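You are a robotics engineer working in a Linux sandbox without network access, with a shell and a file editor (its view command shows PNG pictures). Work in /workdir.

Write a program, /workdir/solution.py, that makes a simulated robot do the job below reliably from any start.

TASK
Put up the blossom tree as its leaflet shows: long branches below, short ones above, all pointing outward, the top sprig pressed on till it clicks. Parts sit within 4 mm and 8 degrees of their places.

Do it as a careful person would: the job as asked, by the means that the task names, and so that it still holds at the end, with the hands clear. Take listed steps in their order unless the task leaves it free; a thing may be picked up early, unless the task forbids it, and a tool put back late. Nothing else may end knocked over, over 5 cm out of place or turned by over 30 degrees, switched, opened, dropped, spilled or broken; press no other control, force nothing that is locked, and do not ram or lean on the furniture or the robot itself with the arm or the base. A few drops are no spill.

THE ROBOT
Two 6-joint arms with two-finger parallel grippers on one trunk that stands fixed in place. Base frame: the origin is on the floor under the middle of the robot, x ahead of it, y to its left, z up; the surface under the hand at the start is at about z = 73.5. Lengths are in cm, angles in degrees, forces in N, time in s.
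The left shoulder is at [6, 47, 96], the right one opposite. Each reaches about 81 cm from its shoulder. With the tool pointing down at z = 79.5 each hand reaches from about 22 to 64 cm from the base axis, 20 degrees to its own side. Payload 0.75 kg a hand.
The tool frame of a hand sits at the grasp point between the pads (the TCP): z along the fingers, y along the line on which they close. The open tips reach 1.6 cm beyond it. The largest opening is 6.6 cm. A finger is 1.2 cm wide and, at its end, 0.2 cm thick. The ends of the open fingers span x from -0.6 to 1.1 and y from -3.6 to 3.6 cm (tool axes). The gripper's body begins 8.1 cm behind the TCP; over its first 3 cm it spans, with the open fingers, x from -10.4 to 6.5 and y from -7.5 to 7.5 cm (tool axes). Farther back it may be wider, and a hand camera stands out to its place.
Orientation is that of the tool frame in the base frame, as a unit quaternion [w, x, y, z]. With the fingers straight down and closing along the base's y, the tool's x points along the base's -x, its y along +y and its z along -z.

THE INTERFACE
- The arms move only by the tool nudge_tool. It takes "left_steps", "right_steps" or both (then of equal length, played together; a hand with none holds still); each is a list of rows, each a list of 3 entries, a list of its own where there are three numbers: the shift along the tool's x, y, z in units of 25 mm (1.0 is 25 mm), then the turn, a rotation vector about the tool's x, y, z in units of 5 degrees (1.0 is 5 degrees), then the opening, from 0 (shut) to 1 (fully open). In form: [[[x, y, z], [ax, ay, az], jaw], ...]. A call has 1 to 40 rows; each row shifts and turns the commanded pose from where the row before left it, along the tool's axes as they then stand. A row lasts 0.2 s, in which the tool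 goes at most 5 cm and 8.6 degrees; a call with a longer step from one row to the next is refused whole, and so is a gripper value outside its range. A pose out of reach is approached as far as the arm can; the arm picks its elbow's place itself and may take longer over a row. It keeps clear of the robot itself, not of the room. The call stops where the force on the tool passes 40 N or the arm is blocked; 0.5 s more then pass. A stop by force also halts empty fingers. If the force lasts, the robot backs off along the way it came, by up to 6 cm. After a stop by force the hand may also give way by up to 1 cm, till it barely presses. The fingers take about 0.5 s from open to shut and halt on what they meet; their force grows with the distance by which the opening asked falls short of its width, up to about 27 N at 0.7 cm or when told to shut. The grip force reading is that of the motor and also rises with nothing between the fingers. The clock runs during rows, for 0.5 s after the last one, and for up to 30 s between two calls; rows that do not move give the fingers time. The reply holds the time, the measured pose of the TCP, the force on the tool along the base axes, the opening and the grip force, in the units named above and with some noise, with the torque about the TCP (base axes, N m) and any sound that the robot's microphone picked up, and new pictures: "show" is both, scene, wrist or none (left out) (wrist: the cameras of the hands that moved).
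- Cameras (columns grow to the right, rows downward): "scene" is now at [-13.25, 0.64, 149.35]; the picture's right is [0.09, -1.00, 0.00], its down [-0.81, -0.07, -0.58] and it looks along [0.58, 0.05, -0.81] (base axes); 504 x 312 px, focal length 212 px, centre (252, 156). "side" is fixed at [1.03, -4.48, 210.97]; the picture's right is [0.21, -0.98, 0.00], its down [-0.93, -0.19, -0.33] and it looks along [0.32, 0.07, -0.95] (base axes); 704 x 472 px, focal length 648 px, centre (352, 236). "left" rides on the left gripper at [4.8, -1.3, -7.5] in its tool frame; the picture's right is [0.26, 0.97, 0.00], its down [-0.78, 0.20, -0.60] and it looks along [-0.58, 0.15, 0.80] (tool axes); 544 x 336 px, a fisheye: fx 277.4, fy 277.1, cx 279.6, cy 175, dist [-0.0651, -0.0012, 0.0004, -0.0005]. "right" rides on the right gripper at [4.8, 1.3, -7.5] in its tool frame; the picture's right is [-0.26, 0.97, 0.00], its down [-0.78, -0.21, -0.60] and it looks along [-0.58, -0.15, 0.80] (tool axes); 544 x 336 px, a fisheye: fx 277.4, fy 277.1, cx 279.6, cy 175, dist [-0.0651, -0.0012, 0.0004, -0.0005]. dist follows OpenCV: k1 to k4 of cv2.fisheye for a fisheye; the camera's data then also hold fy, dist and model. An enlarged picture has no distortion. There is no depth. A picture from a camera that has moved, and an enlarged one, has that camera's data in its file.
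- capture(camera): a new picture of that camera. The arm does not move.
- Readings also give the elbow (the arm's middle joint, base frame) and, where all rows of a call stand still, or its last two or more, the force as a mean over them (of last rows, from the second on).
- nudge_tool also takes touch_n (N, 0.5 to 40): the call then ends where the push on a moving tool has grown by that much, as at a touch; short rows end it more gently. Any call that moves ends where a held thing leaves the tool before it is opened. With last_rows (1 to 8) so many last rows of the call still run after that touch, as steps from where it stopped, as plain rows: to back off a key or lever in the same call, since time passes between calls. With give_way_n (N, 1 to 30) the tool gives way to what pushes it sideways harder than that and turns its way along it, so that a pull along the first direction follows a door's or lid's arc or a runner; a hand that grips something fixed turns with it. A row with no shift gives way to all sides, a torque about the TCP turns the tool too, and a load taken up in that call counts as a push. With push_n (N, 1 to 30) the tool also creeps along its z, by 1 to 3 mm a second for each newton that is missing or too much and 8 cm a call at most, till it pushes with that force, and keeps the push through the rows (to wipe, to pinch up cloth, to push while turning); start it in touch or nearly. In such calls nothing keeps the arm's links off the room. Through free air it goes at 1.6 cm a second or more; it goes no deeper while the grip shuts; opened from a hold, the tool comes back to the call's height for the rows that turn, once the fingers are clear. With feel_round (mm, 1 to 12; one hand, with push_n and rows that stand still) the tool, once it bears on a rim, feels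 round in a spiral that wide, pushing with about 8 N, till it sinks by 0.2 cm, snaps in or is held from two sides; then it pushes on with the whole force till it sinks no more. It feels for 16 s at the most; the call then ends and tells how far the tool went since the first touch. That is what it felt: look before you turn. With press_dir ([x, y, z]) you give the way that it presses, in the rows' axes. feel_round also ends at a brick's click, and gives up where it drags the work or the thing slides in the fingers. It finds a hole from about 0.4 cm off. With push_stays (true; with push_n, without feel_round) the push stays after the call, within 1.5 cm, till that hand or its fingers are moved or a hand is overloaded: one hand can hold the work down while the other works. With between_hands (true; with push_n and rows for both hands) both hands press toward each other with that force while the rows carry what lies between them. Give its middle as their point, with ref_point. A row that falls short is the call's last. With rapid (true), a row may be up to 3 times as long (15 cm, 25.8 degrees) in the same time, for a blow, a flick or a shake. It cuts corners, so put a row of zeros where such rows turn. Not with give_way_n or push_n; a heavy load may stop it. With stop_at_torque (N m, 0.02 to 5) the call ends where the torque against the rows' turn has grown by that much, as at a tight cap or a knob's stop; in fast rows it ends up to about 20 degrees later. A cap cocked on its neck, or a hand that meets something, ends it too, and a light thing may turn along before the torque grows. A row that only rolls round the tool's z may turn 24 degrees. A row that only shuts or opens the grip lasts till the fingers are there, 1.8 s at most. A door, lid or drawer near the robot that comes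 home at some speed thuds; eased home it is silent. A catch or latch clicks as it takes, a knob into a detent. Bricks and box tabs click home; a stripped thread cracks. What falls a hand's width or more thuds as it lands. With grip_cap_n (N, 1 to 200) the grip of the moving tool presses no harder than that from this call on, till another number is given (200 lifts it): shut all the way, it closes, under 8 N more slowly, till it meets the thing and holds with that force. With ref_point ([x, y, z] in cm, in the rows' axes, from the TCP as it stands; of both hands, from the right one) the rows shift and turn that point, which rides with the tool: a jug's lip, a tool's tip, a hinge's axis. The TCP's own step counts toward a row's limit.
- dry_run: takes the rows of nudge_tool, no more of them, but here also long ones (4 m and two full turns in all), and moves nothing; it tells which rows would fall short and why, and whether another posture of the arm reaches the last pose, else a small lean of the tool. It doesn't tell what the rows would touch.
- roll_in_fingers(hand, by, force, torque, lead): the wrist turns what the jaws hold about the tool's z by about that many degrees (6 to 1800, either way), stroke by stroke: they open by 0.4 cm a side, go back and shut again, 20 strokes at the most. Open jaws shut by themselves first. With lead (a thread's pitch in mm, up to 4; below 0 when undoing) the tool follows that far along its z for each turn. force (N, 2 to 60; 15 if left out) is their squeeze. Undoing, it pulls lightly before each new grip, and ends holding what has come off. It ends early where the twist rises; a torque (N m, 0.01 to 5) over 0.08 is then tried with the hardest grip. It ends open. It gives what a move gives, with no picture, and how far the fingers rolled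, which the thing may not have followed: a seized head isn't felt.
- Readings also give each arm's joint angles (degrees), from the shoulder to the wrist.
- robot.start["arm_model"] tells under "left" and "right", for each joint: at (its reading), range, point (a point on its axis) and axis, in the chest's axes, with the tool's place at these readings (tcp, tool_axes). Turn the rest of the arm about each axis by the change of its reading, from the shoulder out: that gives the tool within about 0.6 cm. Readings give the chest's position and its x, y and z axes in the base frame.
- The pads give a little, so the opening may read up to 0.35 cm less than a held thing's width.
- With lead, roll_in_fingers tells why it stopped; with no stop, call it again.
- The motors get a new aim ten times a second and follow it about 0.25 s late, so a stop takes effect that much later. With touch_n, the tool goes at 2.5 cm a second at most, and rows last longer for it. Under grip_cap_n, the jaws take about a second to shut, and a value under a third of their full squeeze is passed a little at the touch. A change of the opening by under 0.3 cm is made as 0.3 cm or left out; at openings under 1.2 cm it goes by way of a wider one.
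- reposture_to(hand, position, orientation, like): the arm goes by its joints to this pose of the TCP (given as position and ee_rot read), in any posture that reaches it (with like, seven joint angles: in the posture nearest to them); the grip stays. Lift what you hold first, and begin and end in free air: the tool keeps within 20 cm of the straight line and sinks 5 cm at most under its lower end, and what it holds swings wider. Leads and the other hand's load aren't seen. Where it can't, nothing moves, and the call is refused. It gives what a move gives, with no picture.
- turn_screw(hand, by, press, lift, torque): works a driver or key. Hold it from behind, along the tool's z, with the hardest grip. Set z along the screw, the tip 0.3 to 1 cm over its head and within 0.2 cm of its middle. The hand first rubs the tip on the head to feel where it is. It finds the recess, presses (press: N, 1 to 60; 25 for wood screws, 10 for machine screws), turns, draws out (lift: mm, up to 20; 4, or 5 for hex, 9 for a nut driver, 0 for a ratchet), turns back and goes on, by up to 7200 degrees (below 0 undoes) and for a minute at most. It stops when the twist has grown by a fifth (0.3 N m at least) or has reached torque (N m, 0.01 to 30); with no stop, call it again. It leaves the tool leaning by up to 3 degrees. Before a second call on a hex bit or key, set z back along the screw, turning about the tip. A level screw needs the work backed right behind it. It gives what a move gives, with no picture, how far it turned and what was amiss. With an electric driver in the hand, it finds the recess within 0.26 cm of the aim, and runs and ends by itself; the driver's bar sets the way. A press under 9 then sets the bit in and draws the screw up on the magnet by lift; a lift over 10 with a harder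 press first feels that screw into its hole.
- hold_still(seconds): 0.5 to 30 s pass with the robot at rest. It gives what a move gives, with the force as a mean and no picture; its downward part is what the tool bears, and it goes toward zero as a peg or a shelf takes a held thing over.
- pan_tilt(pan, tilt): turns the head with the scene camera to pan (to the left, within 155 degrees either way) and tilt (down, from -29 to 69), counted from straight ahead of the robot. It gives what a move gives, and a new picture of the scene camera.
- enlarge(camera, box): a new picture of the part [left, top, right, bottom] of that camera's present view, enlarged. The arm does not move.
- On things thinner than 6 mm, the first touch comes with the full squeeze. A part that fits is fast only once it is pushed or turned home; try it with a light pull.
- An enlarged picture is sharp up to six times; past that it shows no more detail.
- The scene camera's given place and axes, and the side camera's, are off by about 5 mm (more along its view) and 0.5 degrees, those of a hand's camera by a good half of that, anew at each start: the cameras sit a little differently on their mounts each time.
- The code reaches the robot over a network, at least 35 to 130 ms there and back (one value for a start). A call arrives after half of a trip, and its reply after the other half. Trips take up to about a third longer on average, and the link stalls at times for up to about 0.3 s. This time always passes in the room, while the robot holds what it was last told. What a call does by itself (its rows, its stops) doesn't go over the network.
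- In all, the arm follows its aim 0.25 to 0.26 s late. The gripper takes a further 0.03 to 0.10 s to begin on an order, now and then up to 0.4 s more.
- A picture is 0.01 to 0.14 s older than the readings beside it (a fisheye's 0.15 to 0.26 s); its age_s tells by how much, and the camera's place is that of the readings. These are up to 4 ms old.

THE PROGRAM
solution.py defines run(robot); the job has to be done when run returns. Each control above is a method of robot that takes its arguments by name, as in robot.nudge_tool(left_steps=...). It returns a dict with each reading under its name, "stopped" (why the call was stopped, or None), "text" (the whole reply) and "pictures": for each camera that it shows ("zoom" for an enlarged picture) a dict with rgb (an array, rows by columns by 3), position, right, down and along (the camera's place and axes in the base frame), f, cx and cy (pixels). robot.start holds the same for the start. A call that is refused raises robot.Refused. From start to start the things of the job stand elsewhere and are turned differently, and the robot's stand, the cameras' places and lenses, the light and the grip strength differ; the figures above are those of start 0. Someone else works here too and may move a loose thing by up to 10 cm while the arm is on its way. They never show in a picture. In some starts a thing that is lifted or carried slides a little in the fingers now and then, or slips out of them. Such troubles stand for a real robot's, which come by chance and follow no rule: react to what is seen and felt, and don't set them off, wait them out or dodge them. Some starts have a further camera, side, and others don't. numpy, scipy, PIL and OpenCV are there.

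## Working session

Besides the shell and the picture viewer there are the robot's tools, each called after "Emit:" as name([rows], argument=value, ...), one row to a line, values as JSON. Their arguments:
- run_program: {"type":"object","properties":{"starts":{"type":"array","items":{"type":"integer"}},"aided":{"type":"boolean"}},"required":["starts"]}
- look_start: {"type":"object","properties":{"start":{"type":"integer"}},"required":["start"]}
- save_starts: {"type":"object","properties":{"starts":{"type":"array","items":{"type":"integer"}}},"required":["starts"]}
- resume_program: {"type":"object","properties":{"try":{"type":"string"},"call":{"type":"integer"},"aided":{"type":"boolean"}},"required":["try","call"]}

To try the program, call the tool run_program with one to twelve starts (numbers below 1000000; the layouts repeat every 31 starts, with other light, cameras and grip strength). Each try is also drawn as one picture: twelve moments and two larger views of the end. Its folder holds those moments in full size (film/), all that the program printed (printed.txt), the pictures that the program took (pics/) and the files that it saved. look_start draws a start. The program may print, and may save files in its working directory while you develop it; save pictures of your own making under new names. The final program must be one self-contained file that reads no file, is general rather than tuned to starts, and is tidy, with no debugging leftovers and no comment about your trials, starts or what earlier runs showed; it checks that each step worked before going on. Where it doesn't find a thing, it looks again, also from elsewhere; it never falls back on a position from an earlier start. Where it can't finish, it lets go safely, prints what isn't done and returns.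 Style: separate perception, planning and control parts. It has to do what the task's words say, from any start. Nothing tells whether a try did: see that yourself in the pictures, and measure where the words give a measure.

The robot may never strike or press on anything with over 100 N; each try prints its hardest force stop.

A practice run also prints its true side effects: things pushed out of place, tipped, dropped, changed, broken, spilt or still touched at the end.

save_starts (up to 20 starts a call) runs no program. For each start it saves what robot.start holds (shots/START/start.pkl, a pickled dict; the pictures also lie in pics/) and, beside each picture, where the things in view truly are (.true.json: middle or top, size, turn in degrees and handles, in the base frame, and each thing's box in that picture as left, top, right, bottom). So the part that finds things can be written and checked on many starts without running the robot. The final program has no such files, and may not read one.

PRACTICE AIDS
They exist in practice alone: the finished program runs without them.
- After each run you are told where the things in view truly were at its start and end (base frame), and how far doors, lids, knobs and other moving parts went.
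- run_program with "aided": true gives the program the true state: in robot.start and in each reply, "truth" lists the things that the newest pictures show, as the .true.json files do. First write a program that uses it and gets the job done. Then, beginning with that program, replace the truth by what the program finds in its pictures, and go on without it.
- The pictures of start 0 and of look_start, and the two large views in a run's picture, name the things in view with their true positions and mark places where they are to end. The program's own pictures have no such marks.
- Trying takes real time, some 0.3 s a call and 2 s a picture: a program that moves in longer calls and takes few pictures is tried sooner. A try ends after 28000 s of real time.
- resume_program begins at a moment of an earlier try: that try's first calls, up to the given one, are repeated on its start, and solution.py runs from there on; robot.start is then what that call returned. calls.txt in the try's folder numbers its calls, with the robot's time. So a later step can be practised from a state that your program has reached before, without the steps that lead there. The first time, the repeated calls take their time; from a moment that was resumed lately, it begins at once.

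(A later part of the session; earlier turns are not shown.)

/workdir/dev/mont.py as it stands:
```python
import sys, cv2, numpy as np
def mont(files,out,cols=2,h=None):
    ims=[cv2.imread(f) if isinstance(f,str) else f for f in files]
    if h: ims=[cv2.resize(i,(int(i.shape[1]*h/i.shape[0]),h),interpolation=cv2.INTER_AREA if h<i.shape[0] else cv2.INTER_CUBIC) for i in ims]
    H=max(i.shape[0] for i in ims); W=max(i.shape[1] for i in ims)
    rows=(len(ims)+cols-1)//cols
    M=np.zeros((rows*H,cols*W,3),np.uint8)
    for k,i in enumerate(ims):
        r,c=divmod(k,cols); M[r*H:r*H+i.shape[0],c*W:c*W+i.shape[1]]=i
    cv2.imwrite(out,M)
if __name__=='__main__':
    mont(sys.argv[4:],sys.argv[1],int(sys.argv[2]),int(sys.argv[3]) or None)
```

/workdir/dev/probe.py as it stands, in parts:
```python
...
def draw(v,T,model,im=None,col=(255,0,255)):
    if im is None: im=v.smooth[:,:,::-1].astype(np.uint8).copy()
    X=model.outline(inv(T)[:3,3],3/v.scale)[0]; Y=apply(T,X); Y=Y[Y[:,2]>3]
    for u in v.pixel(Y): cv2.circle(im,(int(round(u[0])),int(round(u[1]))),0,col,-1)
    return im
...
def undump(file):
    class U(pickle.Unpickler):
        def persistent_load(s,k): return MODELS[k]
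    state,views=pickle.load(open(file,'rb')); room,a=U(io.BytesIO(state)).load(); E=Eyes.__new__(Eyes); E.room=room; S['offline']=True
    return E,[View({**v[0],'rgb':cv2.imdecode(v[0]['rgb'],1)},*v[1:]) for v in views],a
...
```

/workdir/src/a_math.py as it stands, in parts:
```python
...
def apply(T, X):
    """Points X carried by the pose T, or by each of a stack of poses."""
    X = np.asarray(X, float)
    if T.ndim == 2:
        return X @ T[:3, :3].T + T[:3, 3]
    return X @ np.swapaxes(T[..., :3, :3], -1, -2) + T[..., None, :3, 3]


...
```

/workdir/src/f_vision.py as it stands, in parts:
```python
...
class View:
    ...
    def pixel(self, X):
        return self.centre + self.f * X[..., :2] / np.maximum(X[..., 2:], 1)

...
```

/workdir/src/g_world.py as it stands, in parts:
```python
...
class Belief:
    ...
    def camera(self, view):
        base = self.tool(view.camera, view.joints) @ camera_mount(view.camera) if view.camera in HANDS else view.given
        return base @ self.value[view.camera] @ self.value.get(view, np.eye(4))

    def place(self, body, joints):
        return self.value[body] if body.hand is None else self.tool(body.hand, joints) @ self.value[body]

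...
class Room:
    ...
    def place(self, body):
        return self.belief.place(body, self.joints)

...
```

View /tmp/m2.png

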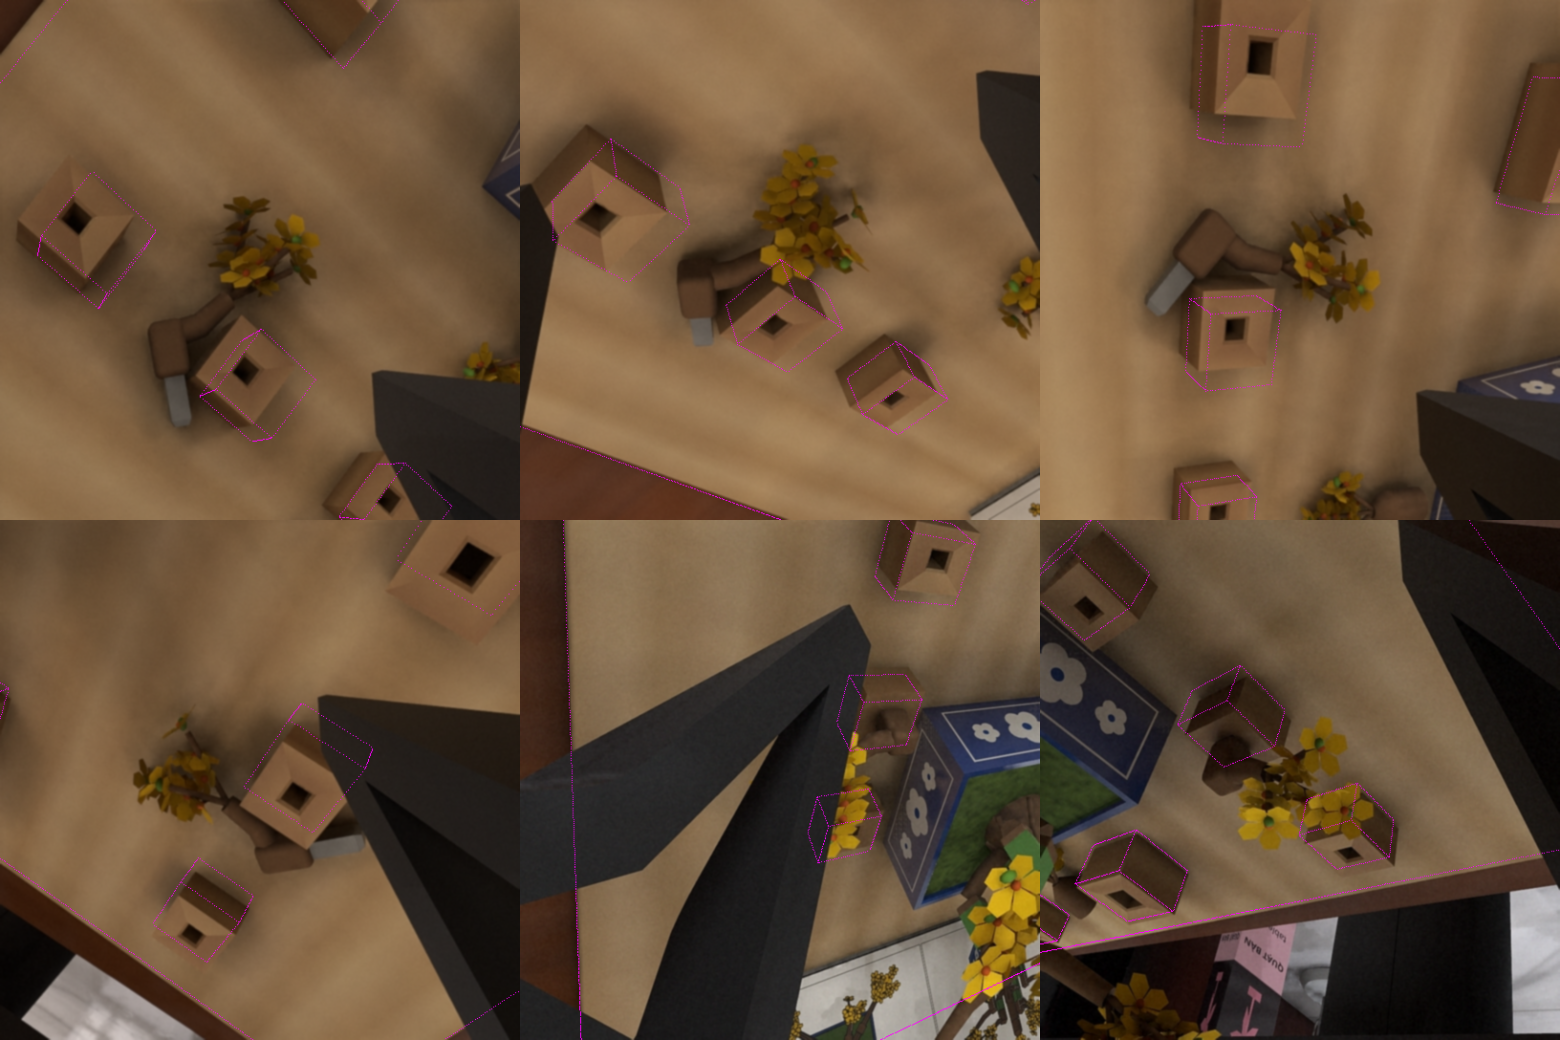

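```bash
cd /workdir && cat > dev/q.py <<'E'
from p1 import *
import probe,glob
from mont import mont
probe.log=lambda *a:None
ims=[]
for f in ['036_start162/dump/0555_parts.pkl','034_start106/dump/0547_parts.pkl']:
    E,views,a=probe.undump('runs/'+f); R=E.room
    for v in views:
        im=probe.draw(v,inv(R.belief.camera(v))@R.place(R.board),BOARD)
        uv=v.pixel(apply(inv(R.belief.camera(v))@R.place(R.board),[[-33,29,-1],[-33,-29,-1],[-8,0,3]])).astype(int)
        ims.append(cv2.resize(im[uv[2,1]:uv[:2,1].max(),uv[0,0]:uv[1,0]],None,fx=1.6,fy=1.6)); print(im.shape)
mont(ims,'/tmp/m2.png',1)
E
dev/py dev/q.py
```

```text
(676, 1425, 3)
(537, 1142, 3)
```

View /tmp/m2.png

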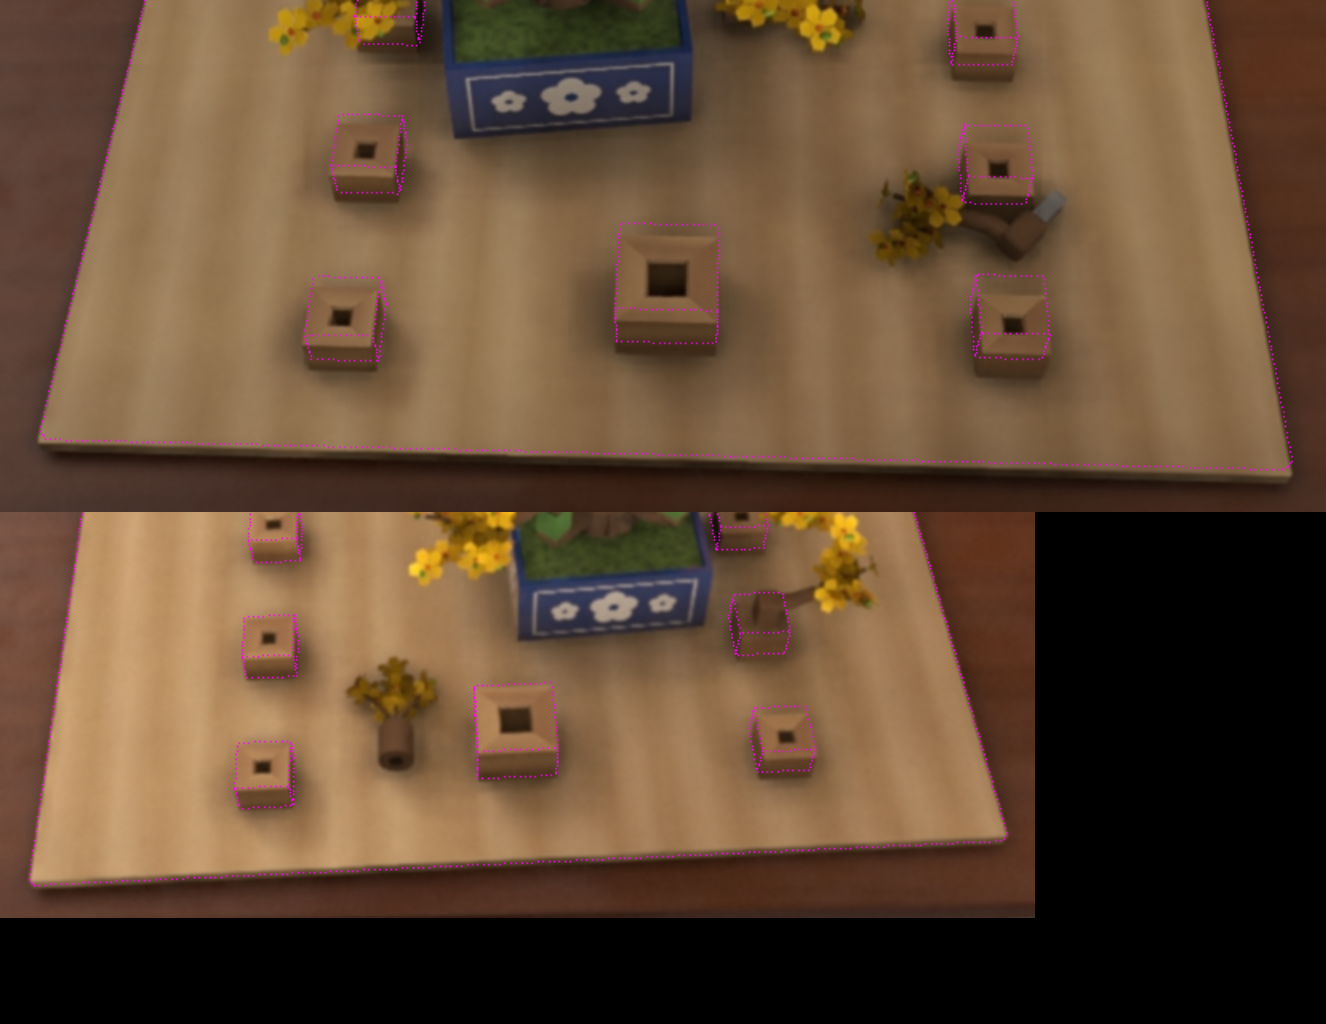

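```bash
cd /workdir; wc -l src/*.py; grep -n "def \|^class " src/j_eyes.py; ls runs | tail -20
```

```text
   114 src/a_math.py
    68 src/b_arm.py
   120 src/c_shapes.py
   138 src/d_models.py
    86 src/e_kit.py
   253 src/f_vision.py
   289 src/g_world.py
   132 src/h_motion.py
   111 src/i_grasps.py
   324 src/j_eyes.py
   165 src/k_control.py
   395 src/l_plan.py
   390 src/m_skills.py
   237 src/n_job.py
  2822 total
8:class Eyes:
11:    def __init__(self, robot, room):
16:    def turn_head(self, pan=0.0, tilt=0.0):
19:    def eye(self, camera):
24:    def spots(self, camera, points):
32:    def enlarge(self, camera, box):
35:    def view(self, camera, picture, distance):
41:    def shoot(self, camera, centre, radius):
54:    def panorama(self):
68:    def shots(self, views):
71:    def fronts(self, view, without):
75:    def screens(self, views, without):
78:    def best_fit(self, views, guesses, screens, prior=None):
87:    def polish(self, views, fit, screens):
96:    def near(self, belief, views, body, screens):
103:        def prior(poses):
118:    def observe(self, views, *bodies):
143:    def track(self, views, doubts):
156:    def track_in_seat(self, views, body, seat):
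164:    def presence(self, views, body, paint=None):
169:    def check_tree(self, views):
178:    def find_board(self, view):
192:    def field(self, heights):
197:    def resting(self, model, turns, spot, eye):
204:    def gravity(self, model):
205:        def prior(T):
210:    def clear_known(self, views, without=(), decoy=PRINTED_BLOSSOMS):
216:    def adopt(self, views, body, fit, sigma):
222:    def find_pot(self, views):
236:    def trunk_guesses(self, shots):
249:    def find_trunk(self, views):
263:    def hanging(self, point, spot):
269:    def holder_guesses(self, shots, model, spot):
275:    def nearby_guesses(self, shots, model, T):
280:    def blossom_guesses(self, shots, spot):
288:    def peg_guesses(self, shots, spot):
292:    def find_parts(self, views, centre=None, radius=7.5):
034_start111
034_start112
034_start136
034_start137
034_start138
034_start140
034_start143
035_start106
036_start155
036_start156
036_start157
036_start158
036_start159
036_start160
036_start161
036_start162
036_start163
036_start164
036_start165
036_start166
```

```bash
cd /workdir; cat src/j_eyes.py
```

```text
from g_world import *

HEAD_PAN, HEAD_TILT, TILE = -3, 50, (105, 65)
GOOD_MATCH, CLOSE_MATCH = 0.55, 0.78
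LEAST_EDGE = {"pot": 25, "trunk": 20, "long": 4.5, "short": 4.0, "sprig": 2.5}


class Eyes:
    """Takes pictures, and finds and follows the things of the kit in them."""

    def __init__(self, robot, room):
        self.robot, self.room = robot, room
        self.lenses = {camera: robot.start["pictures"][camera] for camera in HANDS}
        self.tints = {camera: [] for camera in (*HANDS, "scene")}

    def turn_head(self, pan=0.0, tilt=0.0):
        self.lenses["scene"] = self.robot.pan_tilt(pan=HEAD_PAN + pan, tilt=HEAD_TILT + tilt)["pictures"]["scene"]

    def eye(self, camera):
        lens, room = self.lenses[camera], self.room
        base = room.tool(camera) @ camera_mount(camera) if camera in HANDS else frame(lens["position"], lens["along"], lens["right"])
        return base @ room.belief.value[camera]

    def spots(self, camera, points):
        """Where points lie in the camera's plain picture."""
        lens, X = self.lenses[camera], apply(inv(self.eye(camera)), points)
        radius = np.hypot(X[:, 0], X[:, 1]) + 1e-9
        angle = np.minimum(np.arctan2(radius, X[:, 2]), 1.4)
        bent = angle * (1 + lens["dist"][0] * angle ** 2 + lens["dist"][1] * angle ** 4) if camera in HANDS else np.tan(angle)
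        return [lens["cx"], lens["cy"]] + X[:, :2] * (lens["f"] * bent / radius)[:, None]

    def enlarge(self, camera, box):
        return self.robot.enlarge(camera=camera, box=[int(edge) for edge in box])["pictures"]["zoom"]

    def view(self, camera, picture, distance):
        tint = board_tint(picture["rgb"])
        self.tints[camera] += [] if tint is None else [tint]
        tint = np.median(self.tints[camera] or self.tints["scene"] or [BOARD_TINT], 0)
        return View(picture, camera, tint, distance, dict(self.room.joints), dict(self.room.openings))

    def shoot(self, camera, centre, radius):
        """An enlarged view of a ball of the room, in a list; empty if the camera does not face it."""
        eye, size = self.eye(camera), np.array(self.lenses[camera]["rgb"].shape[1::-1])
        distance = apply(inv(eye), centre)[2]
        if distance < 3:
            return []
        spots = self.spots(camera, apply(frame(centre, centre - eye[:3, 3], eye[:3, 0]), circle(radius, 0)))
        rim = [60, 0] if camera in HANDS else [0, 0]
        low, high = np.maximum(spots.min(0), rim), np.minimum(spots.max(0), size - rim)
        if (high - low).min() < 20:
            return []
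        return [self.view(camera, self.enlarge(camera, np.r_[low, high]), distance)]

    def panorama(self):
        """The whole table in one sharp view, joined from enlarged tiles of the scene camera."""
        spots = self.spots("scene", grid([22, 82], [-48, 40], [74, 84]))
        low, high = np.maximum(spots.min(0), 0), np.minimum(spots.max(0), self.lenses["scene"]["rgb"].shape[1::-1])
        corners = grid(*[np.linspace(a, b - size, int(np.ceil((b - a) / (size - 1)))).astype(int) for a, b, size in zip(low, high, TILE)])
        tiles = [self.enlarge("scene", np.r_[corner, corner + TILE]) for corner in corners]
        centres = np.array([[tile["cx"], tile["cy"]] for tile in tiles])
        centre = centres.max(0)
        size = (centre - centres.min(0) + tiles[0]["rgb"].shape[1::-1]).astype(int)
        rgb = np.zeros((size[1], size[0], 3), np.uint8)
        for tile, offset in zip(tiles, centre - centres):
            cv2.warpAffine(tile["rgb"], np.c_[np.eye(2), offset], size.tolist(), rgb, cv2.INTER_LINEAR, cv2.BORDER_TRANSPARENT)
        return self.view("scene", {**tiles[0], "rgb": rgb, "cx": centre[0], "cy": centre[1]}, 98)

    def shots(self, views):
        return [(view, self.room.belief.camera(view)) for view in views]

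    def fronts(self, view, without):
        """What may stand in front of a thing in this view."""
        return self.room.things(without, view.joints) + self.room.limbs(HANDS, view.joints, view.openings)

    def screens(self, views, without):
        return [view.screen(self.fronts(view, without) + [(BLOCKS, self.room.place(self.room.board))], camera) for view, camera in self.shots(views)]

    def best_fit(self, views, guesses, screens, prior=None):
        """Of guesses (model, pose), the one whose edges and colours suit best: score, model, pose, and edge lengths."""
        shots, fits = self.shots(views), []
        for model, T in guesses:
            T, (matched, open_) = snap(model, shots, T, screens)
            score = agreement(model, shots, T[None], 0.15)[0] + 0.5 * matched - 0.15 * open_ + (prior or self.gravity(model))(T[None])[0]
            fits.append((score, model, T, np.array([matched, open_])))
        return max(fits, key=lambda fit: fit[0])

    def polish(self, views, fit, screens):
        """Try small changes of a fit whose edges don't suit closely."""
        for _ in range(3):
            _, model, T, (matched, open_) = fit
            if matched < CLOSE_MATCH * open_:
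                tried = jiggle(np.repeat(T[None], 6, 0), model.shape.middle, RANDOM.normal(size=(6, 6)) * spread(0.2, 3))
                fit = max(fit, self.best_fit(views, [(model, guess) for guess in tried], screens), key=lambda fit: fit[0])
        return fit

    def near(self, belief, views, body, screens):
        """The best pose for a body within its doubt."""
        model, T = body.form, belief.place(body, views[-1].joints)
        middle, A = apply(T, model.shape.middle), belief.sway(views[-1], body)
        doubt = A @ belief.cov @ A.T + np.diag(spread(0.06, 0.4) ** 2)
        firmness = np.linalg.inv(doubt)

        def prior(poses):
            d = np.c_[apply(poses, [model.shape.middle])[:, 0] - middle, rotvec(poses[:, :3, :3] @ T[:3, :3].T)]
            return -0.4 * np.sqrt(np.einsum("ni,ij,nj->n", d, firmness, d) + 4)

        fit = self.best_fit(views, [(model, T)], screens, prior)
        if fit[3][0] < CLOSE_MATCH * fit[3][1]:
            for view, camera in self.shots(views):
                view.uncover()
                view.cover(self.fronts(view, [body]), camera, apply(inv(camera), middle)[2] - 1, -0.05)
            steps = RANDOM.multivariate_normal(np.zeros(6), doubt, 2000) * RANDOM.uniform(0, 2, (2000, 1))
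            poses = jiggle(np.repeat(T[None], len(steps), 0), model.shape.middle, steps)
            poses, _ = climb(model, self.shots(views), poses, prior, np.minimum(np.sqrt(np.diag(doubt)), spread(0.5, 9)), 15)
            fit = max(fit, self.best_fit(views, [(model, guess) for guess in poses[:3]], screens, prior), key=lambda fit: fit[0])
        return fit[2]

    def observe(self, views, *bodies):
        """Refine the poses of bodies from views; returns those that were found where they were thought to be."""
        room = self.room
        if not views:
            return []
        for body in bodies:
            body.form = body.model
            if body.model is SPRIG and body.hand:
                body.form = SPRIG.squeezed(room.belief.value[body][1, :3], min((room.openings[body.hand] + 0.1) / CAP_WIDTH, 1))
        screens = {body: self.screens(views, [body]) for body in bodies}
        guesses = {body: self.near(room.belief, views, body, screens[body]) for body in bodies}
        pairs = [(view, body, hides) for body in bodies for view, hides in zip(views, screens[body])]
        while pairs:
            belief, lengths = room.belief.trace(pairs, guesses)
            good = (lengths[:, 0] > 0.35 * lengths[:, 1]) & (lengths[:, 0] > 1)
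            for body in bodies:
                own = np.array([pair[1] is body for pair in pairs])
                matched, open_ = lengths[own].sum(0)
                good &= ~own | (matched > max(GOOD_MATCH * open_, LEAST_EDGE[body.model.name]))
            if good.all():
                room.belief = belief
                break
            pairs = [pair for pair, keep in zip(pairs, good) if keep]
        return [body for body in bodies if any(pair[1] is body for pair in pairs)]

    def track(self, views, doubts):
        """Observe bodies that may each have moved by some doubt, or by much more if need be; True if all were seen."""
        before = self.room.belief
        seen = list(doubts)
        for _ in range(2):
            self.room.belief = before.copy()
            for body, sigma in doubts.items():
                self.room.belief.loosen(body, sigma * (1 if body in seen else 4), body.grasp.point if body.hand else None)
            seen = self.observe(views, *doubts)
            if len(seen) == len(doubts):
                return True
        return False

    def track_in_seat(self, views, body, seat):
        """Observe a part that has been let go in a seat, where only its height is in doubt; True if it was seen there."""
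        host = self.room.host(body.model)
        if not self.track(views, {host: STANDING}):
            return False
        self.room.belief.tie(body, host, seat, IN_SEAT)
        return bool(self.observe(views, body))

    def presence(self, views, body, paint=None):
        """How much of the body (cm2) the colours show where it is thought to be, less what they show to be otherwise."""
        self.clear_known(views, [body])
        return agreement(body.model, self.shots(views), self.room.place(body)[None], 0.15, paint)[0] if views else 0.0

    def check_tree(self, views):
        """Doubt the mounted parts that the colours speak against."""
        room = self.room
        for index, seat in list(room.mounted.items()):
            part = room.doubt(index)
            if self.presence(views, part) > -2:
                room.mounted[index] = seat
                room.forget(part)

    def find_board(self, view):
        t, (x, y) = np.linspace(-1, 1, 14), BOARD_HALF
        rim = np.r_[np.c_[np.full(14, -x), y * t], np.c_[25 * t - 6, np.full(14, y)], np.c_[25 * t - 6, np.full(14, -y)]]
        outward = np.repeat([[-1, 0], [0, 1], [0, -1]], 14, 0)
        X = np.r_[np.c_[rim - outward, np.zeros(len(rim))], np.c_[rim + 1.2 * outward, np.full(len(rim), TABLE_TOP - BOARD_TOP)]]
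        poses = upright(grid(np.arange(46, 76, 0.7), np.arange(-22, 16, 0.7), [BOARD_TOP], np.arange(-7.5, 8, 1.5)))
        contrast = view.blurred(view.layer("board") - view.layer("table") - view.layer("bark"), 0.7)
        seen = view.read(contrast[None], 0, view.pixel(apply(inv(self.room.belief.camera(view)) @ poses, X)))
        score = seen[:, :len(rim)].mean(1) - seen[:, len(rim):].mean(1)
        if score.max() > 0.6:
            board, T = self.room.board, poses[score.argmax()]
            self.room.belief.put(board, T, spread([1, 1, 0.02], [0.02, 0.02, 1]))
            self.room.belief, _ = self.room.belief.trace([(view, board, None)], {board: T}, (1, 0.6, 0.3, 0.2))

    def field(self, heights):
        """Points of a grid over the board and the table round it, outside the leaflet."""
        X = grid(np.arange(-37, 22, 0.5), np.arange(-48, 45, 0.5), heights)
        return apply(self.room.place(self.room.board), X[(X[:, 0] < 10) | (np.abs(X[:, 1]) > 21)])

    def resting(self, model, turns, spot, eye):
        """Poses that rest on the board with the model's coloured part where the eye sees the spot."""
        T, balls, heart = turns.copy(), carry(turns, model.shape.balls), apply(turns, [model.heart])[:, 0]
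        height = BOARD_TOP - 0.2 - (balls[..., 2] - balls[..., 3]).min(-1) + heart[:, 2]
        T[:, :3, 3] = eye + (spot - eye) * ((height - eye[2]) / (spot[2] - eye[2]))[:, None] - heart
        return T

    def gravity(self, model):
        def prior(T):
            gap = 0 * T[:, 0, 0] if model is TRUNK and self.room.planted else self.room.floor_gap(model, T)
            return -3 * np.maximum(-gap - 0.3, 0) - 1.5 * np.clip(gap - 0.3, 0, 3)
        return prior

    def clear_known(self, views, without=(), decoy=PRINTED_BLOSSOMS):
        """Take what is known, and the leaflet's pictures of the kit, out of the search."""
        for view, camera in self.shots(views):
            view.uncover()
            view.cover(self.fronts(view, without) + [(decoy, self.room.place(self.room.board))], camera)

    def adopt(self, views, body, fit, sigma):
        """Take a fitted pose for the body's, if its edges bear that out."""
        _, _, T, (matched, open_) = fit
        self.room.belief.put(body, T, sigma)
        return matched > GOOD_MATCH * open_ and bool(self.observe(views, body))

    def find_pot(self, views):
        pot, shots = self.room.pot, self.shots(views)
        self.room.forget(pot)
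        self.clear_known(views, decoy=LEAFLET)
        for spot in patches(shots, "moss", self.field([MOSS_TOP]), 3, 2):
            around = np.arange(-3, 3.1, 0.5)
            poses = upright(grid(spot[0] + around, spot[1] + around, [BOARD_TOP], np.arange(-45, 45, 5)))
            poses, _ = climb(POT, shots, poses, lambda T: 0, spread([0.5, 0.5, 0], [0, 0, 6]), 15)
            fit = self.best_fit(views, [(POT, T) for T in poses[:2]], self.screens(views, [pot]))
            level = upright([[*fit[2][:2, 3], BOARD_TOP, yaw_of(fit[2])]])[0]
            if self.adopt(views, pot, (0, POT, level, fit[3]), spread([0.6, 0.6, 0.03], [0.1, 0.1, 4])):
                return
        self.room.forget(pot)

    def trunk_guesses(self, shots):
        """Likely poses of the trunk, standing, leaning or lying, where its sockets show."""
        spots = patches(shots, "socket", self.field([3, 6, 9, 12] if len(shots) > 1 else [8]), 0.7, 7)
        if not spots:
            return []
        spot, around, poses = np.median(spots, 0), np.arange(-4, 4.1, 1), []
        standing, rise = np.array([turn(2, yaw) for yaw in range(0, 360, 8)]), all_turns()[:, 2, 2]
        for turns, offsets in ((standing, around), (all_turns()[rise >= 0.6], around[1::2]), (all_turns()[np.abs(rise) < 0.6], around[1::2])):
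            resting = self.resting(TRUNK, turns, spot, shots[0][1][:3, 3])
            poses += list(climb(TRUNK, shots, np.concatenate([shift(x, y) @ resting for x, y in grid(offsets, offsets)]), self.gravity(TRUNK))[0][:2])
        poses = np.array([climb(TRUNK, shots, (T @ turn(2, 90 * k))[None], self.gravity(TRUNK), keep=6)[0][0] for T in poses for k in range(4)])
        return poses[np.argsort(-agreement(TRUNK, shots, poses, 0.15))[:5]]

    def find_trunk(self, views):
        room = self.room
        room.forget(room.trunk)
        for potted in [True] * (room.planted and room.known(room.pot)) + [False]:
            self.clear_known(views, decoy=LEAFLET)
            poses = room.place(room.pot) @ np.array(TRUNK_SEATS) if potted else self.trunk_guesses(self.shots(views))
            if len(poses):
                screens = self.screens(views, [room.trunk, "mounted"])
                fit = self.polish(views, self.best_fit(views, [(TRUNK, T) for T in poses], screens), screens)
                if self.adopt(views, room.trunk, fit, spread(0.5, 4)):
                    room.planted = potted
                    return
                room.forget(room.trunk)

    def hanging(self, point, spot):
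        """Poses in all orientations with a point of the thing at the spot."""
        poses = all_turns().copy()
        poses[:, :3, 3] = spot - apply(poses, [point])[:, 0]
        return poses

    def holder_guesses(self, shots, model, spot):
        """The likeliest pose of a branch in a holder with its blossoms near the spot, if the colours allow one."""
        stands = self.room.place(self.room.board) @ STANDS
        score = agreement(model, shots, stands, 0.4) - 99 * (np.linalg.norm(apply(stands, [model.heart])[:, 0] - spot, axis=1) > 8)
        return [(model, stands[score.argmax()])] if model is not SPRIG and score.max() > 0 else []

    def nearby_guesses(self, shots, model, T):
        """Likely poses of a part that was thought to lie so."""
        poses = [T, *climb(model, shots, T[None], self.gravity(model), keep=6)[0][:2]]
        return [(model, guess) for guess in poses] + self.holder_guesses(shots, model, apply(T, model.heart))

    def blossom_guesses(self, shots, spot):
        """For each kind of part, likely poses with its blossoms at the spot."""
        guesses = []
        for model in (LONG, SHORT, SPRIG):
            poses = self.hanging(model.heart, spot) if len(shots) > 1 else self.resting(model, all_turns(), spot, shots[0][1][:3, 3])
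            guesses += [(model, T) for T in climb(model, shots, poses, self.gravity(model))[0][:3]] + self.holder_guesses(shots, model, spot)
        return guesses

    def peg_guesses(self, shots, spot):
        poses = self.hanging([0, 0, -BRANCH_PEG / 2], spot)
        return [(model, T) for model in (LONG, SHORT) for T in climb(model, shots, poses, self.gravity(model), spread(0.2, 9))[0][:2]]

    def find_parts(self, views, centre=None, radius=7.5):
        """Find the loose parts that aren't known for sure: all from one far view, or those round a point from close views.

        A part is sure once close views bear its edges out, and for as long as no view's colours speak against it."""
        room, shots, close = self.room, self.shots(views), centre is not None
        for part in room.loose():
            part.sure = part.sure and self.presence(views, part) > -1 and room.gap(part.model, room.place(part), [part]) > -0.9
        old = [(part, room.place(part)) for part in room.loose() if not (part.sure or close and norm(room.middle(part) - centre) > radius)]
        X = centre + grid(*[np.arange(-radius, radius, 0.5)] * 3) if close else self.field([2])
        X = X[(np.linalg.norm((X - centre)[:, :2], axis=1) < radius) & (X[:, 2] > TABLE_TOP)] if close else X
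        for part, _ in old:
            room.forget(part)
        self.clear_known(views)
        lots, found = [self.nearby_guesses(shots, part.model, T) for part, T in old], []
        for _ in range(2):
            lots += [self.blossom_guesses(shots, spot) for spot in patches(shots, "bloom", X, 1.5, 3 if close else 12)]
            lots += [self.peg_guesses(shots, spot) for spot in patches(shots, "peg", X, 0.35, 2 * close)]
            screens = self.screens(views, [])
            for _, model, T, (matched, open_) in sorted((self.best_fit(views, lot, screens) for lot in lots), key=lambda fit: -fit[0]):
                whole, blossoms = (agreement(model, shots, T[None], 0.15, paint)[0] for paint in (None, "bloom"))
                sharp = matched > max(0.8 * open_, 2.5 * LEAST_EDGE[model.name])
                if whole > 1.5 and blossoms > 0.3 - 1.3 * sharp and room.gap(model, T) > -0.9:
                    found.append(room.add(model, T, spread(0.4, 6)))
                    for view, camera in shots:
                        view.cover([(model.shape, T)], camera)
            lots = []
            self.clear_known(views)
        for part, T in old:
            likely = max(agreement(part.model, shots, T[None], 0.15, paint)[0] for paint in (None, "bloom")[:1 + close]) > -1
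            if likely and room.gap(part.model, T) > -0.5:
                room.add(part.model, T, spread(0.4, 6))
        for part in found:
            part.sure = close and bool(self.observe(views, part))
```

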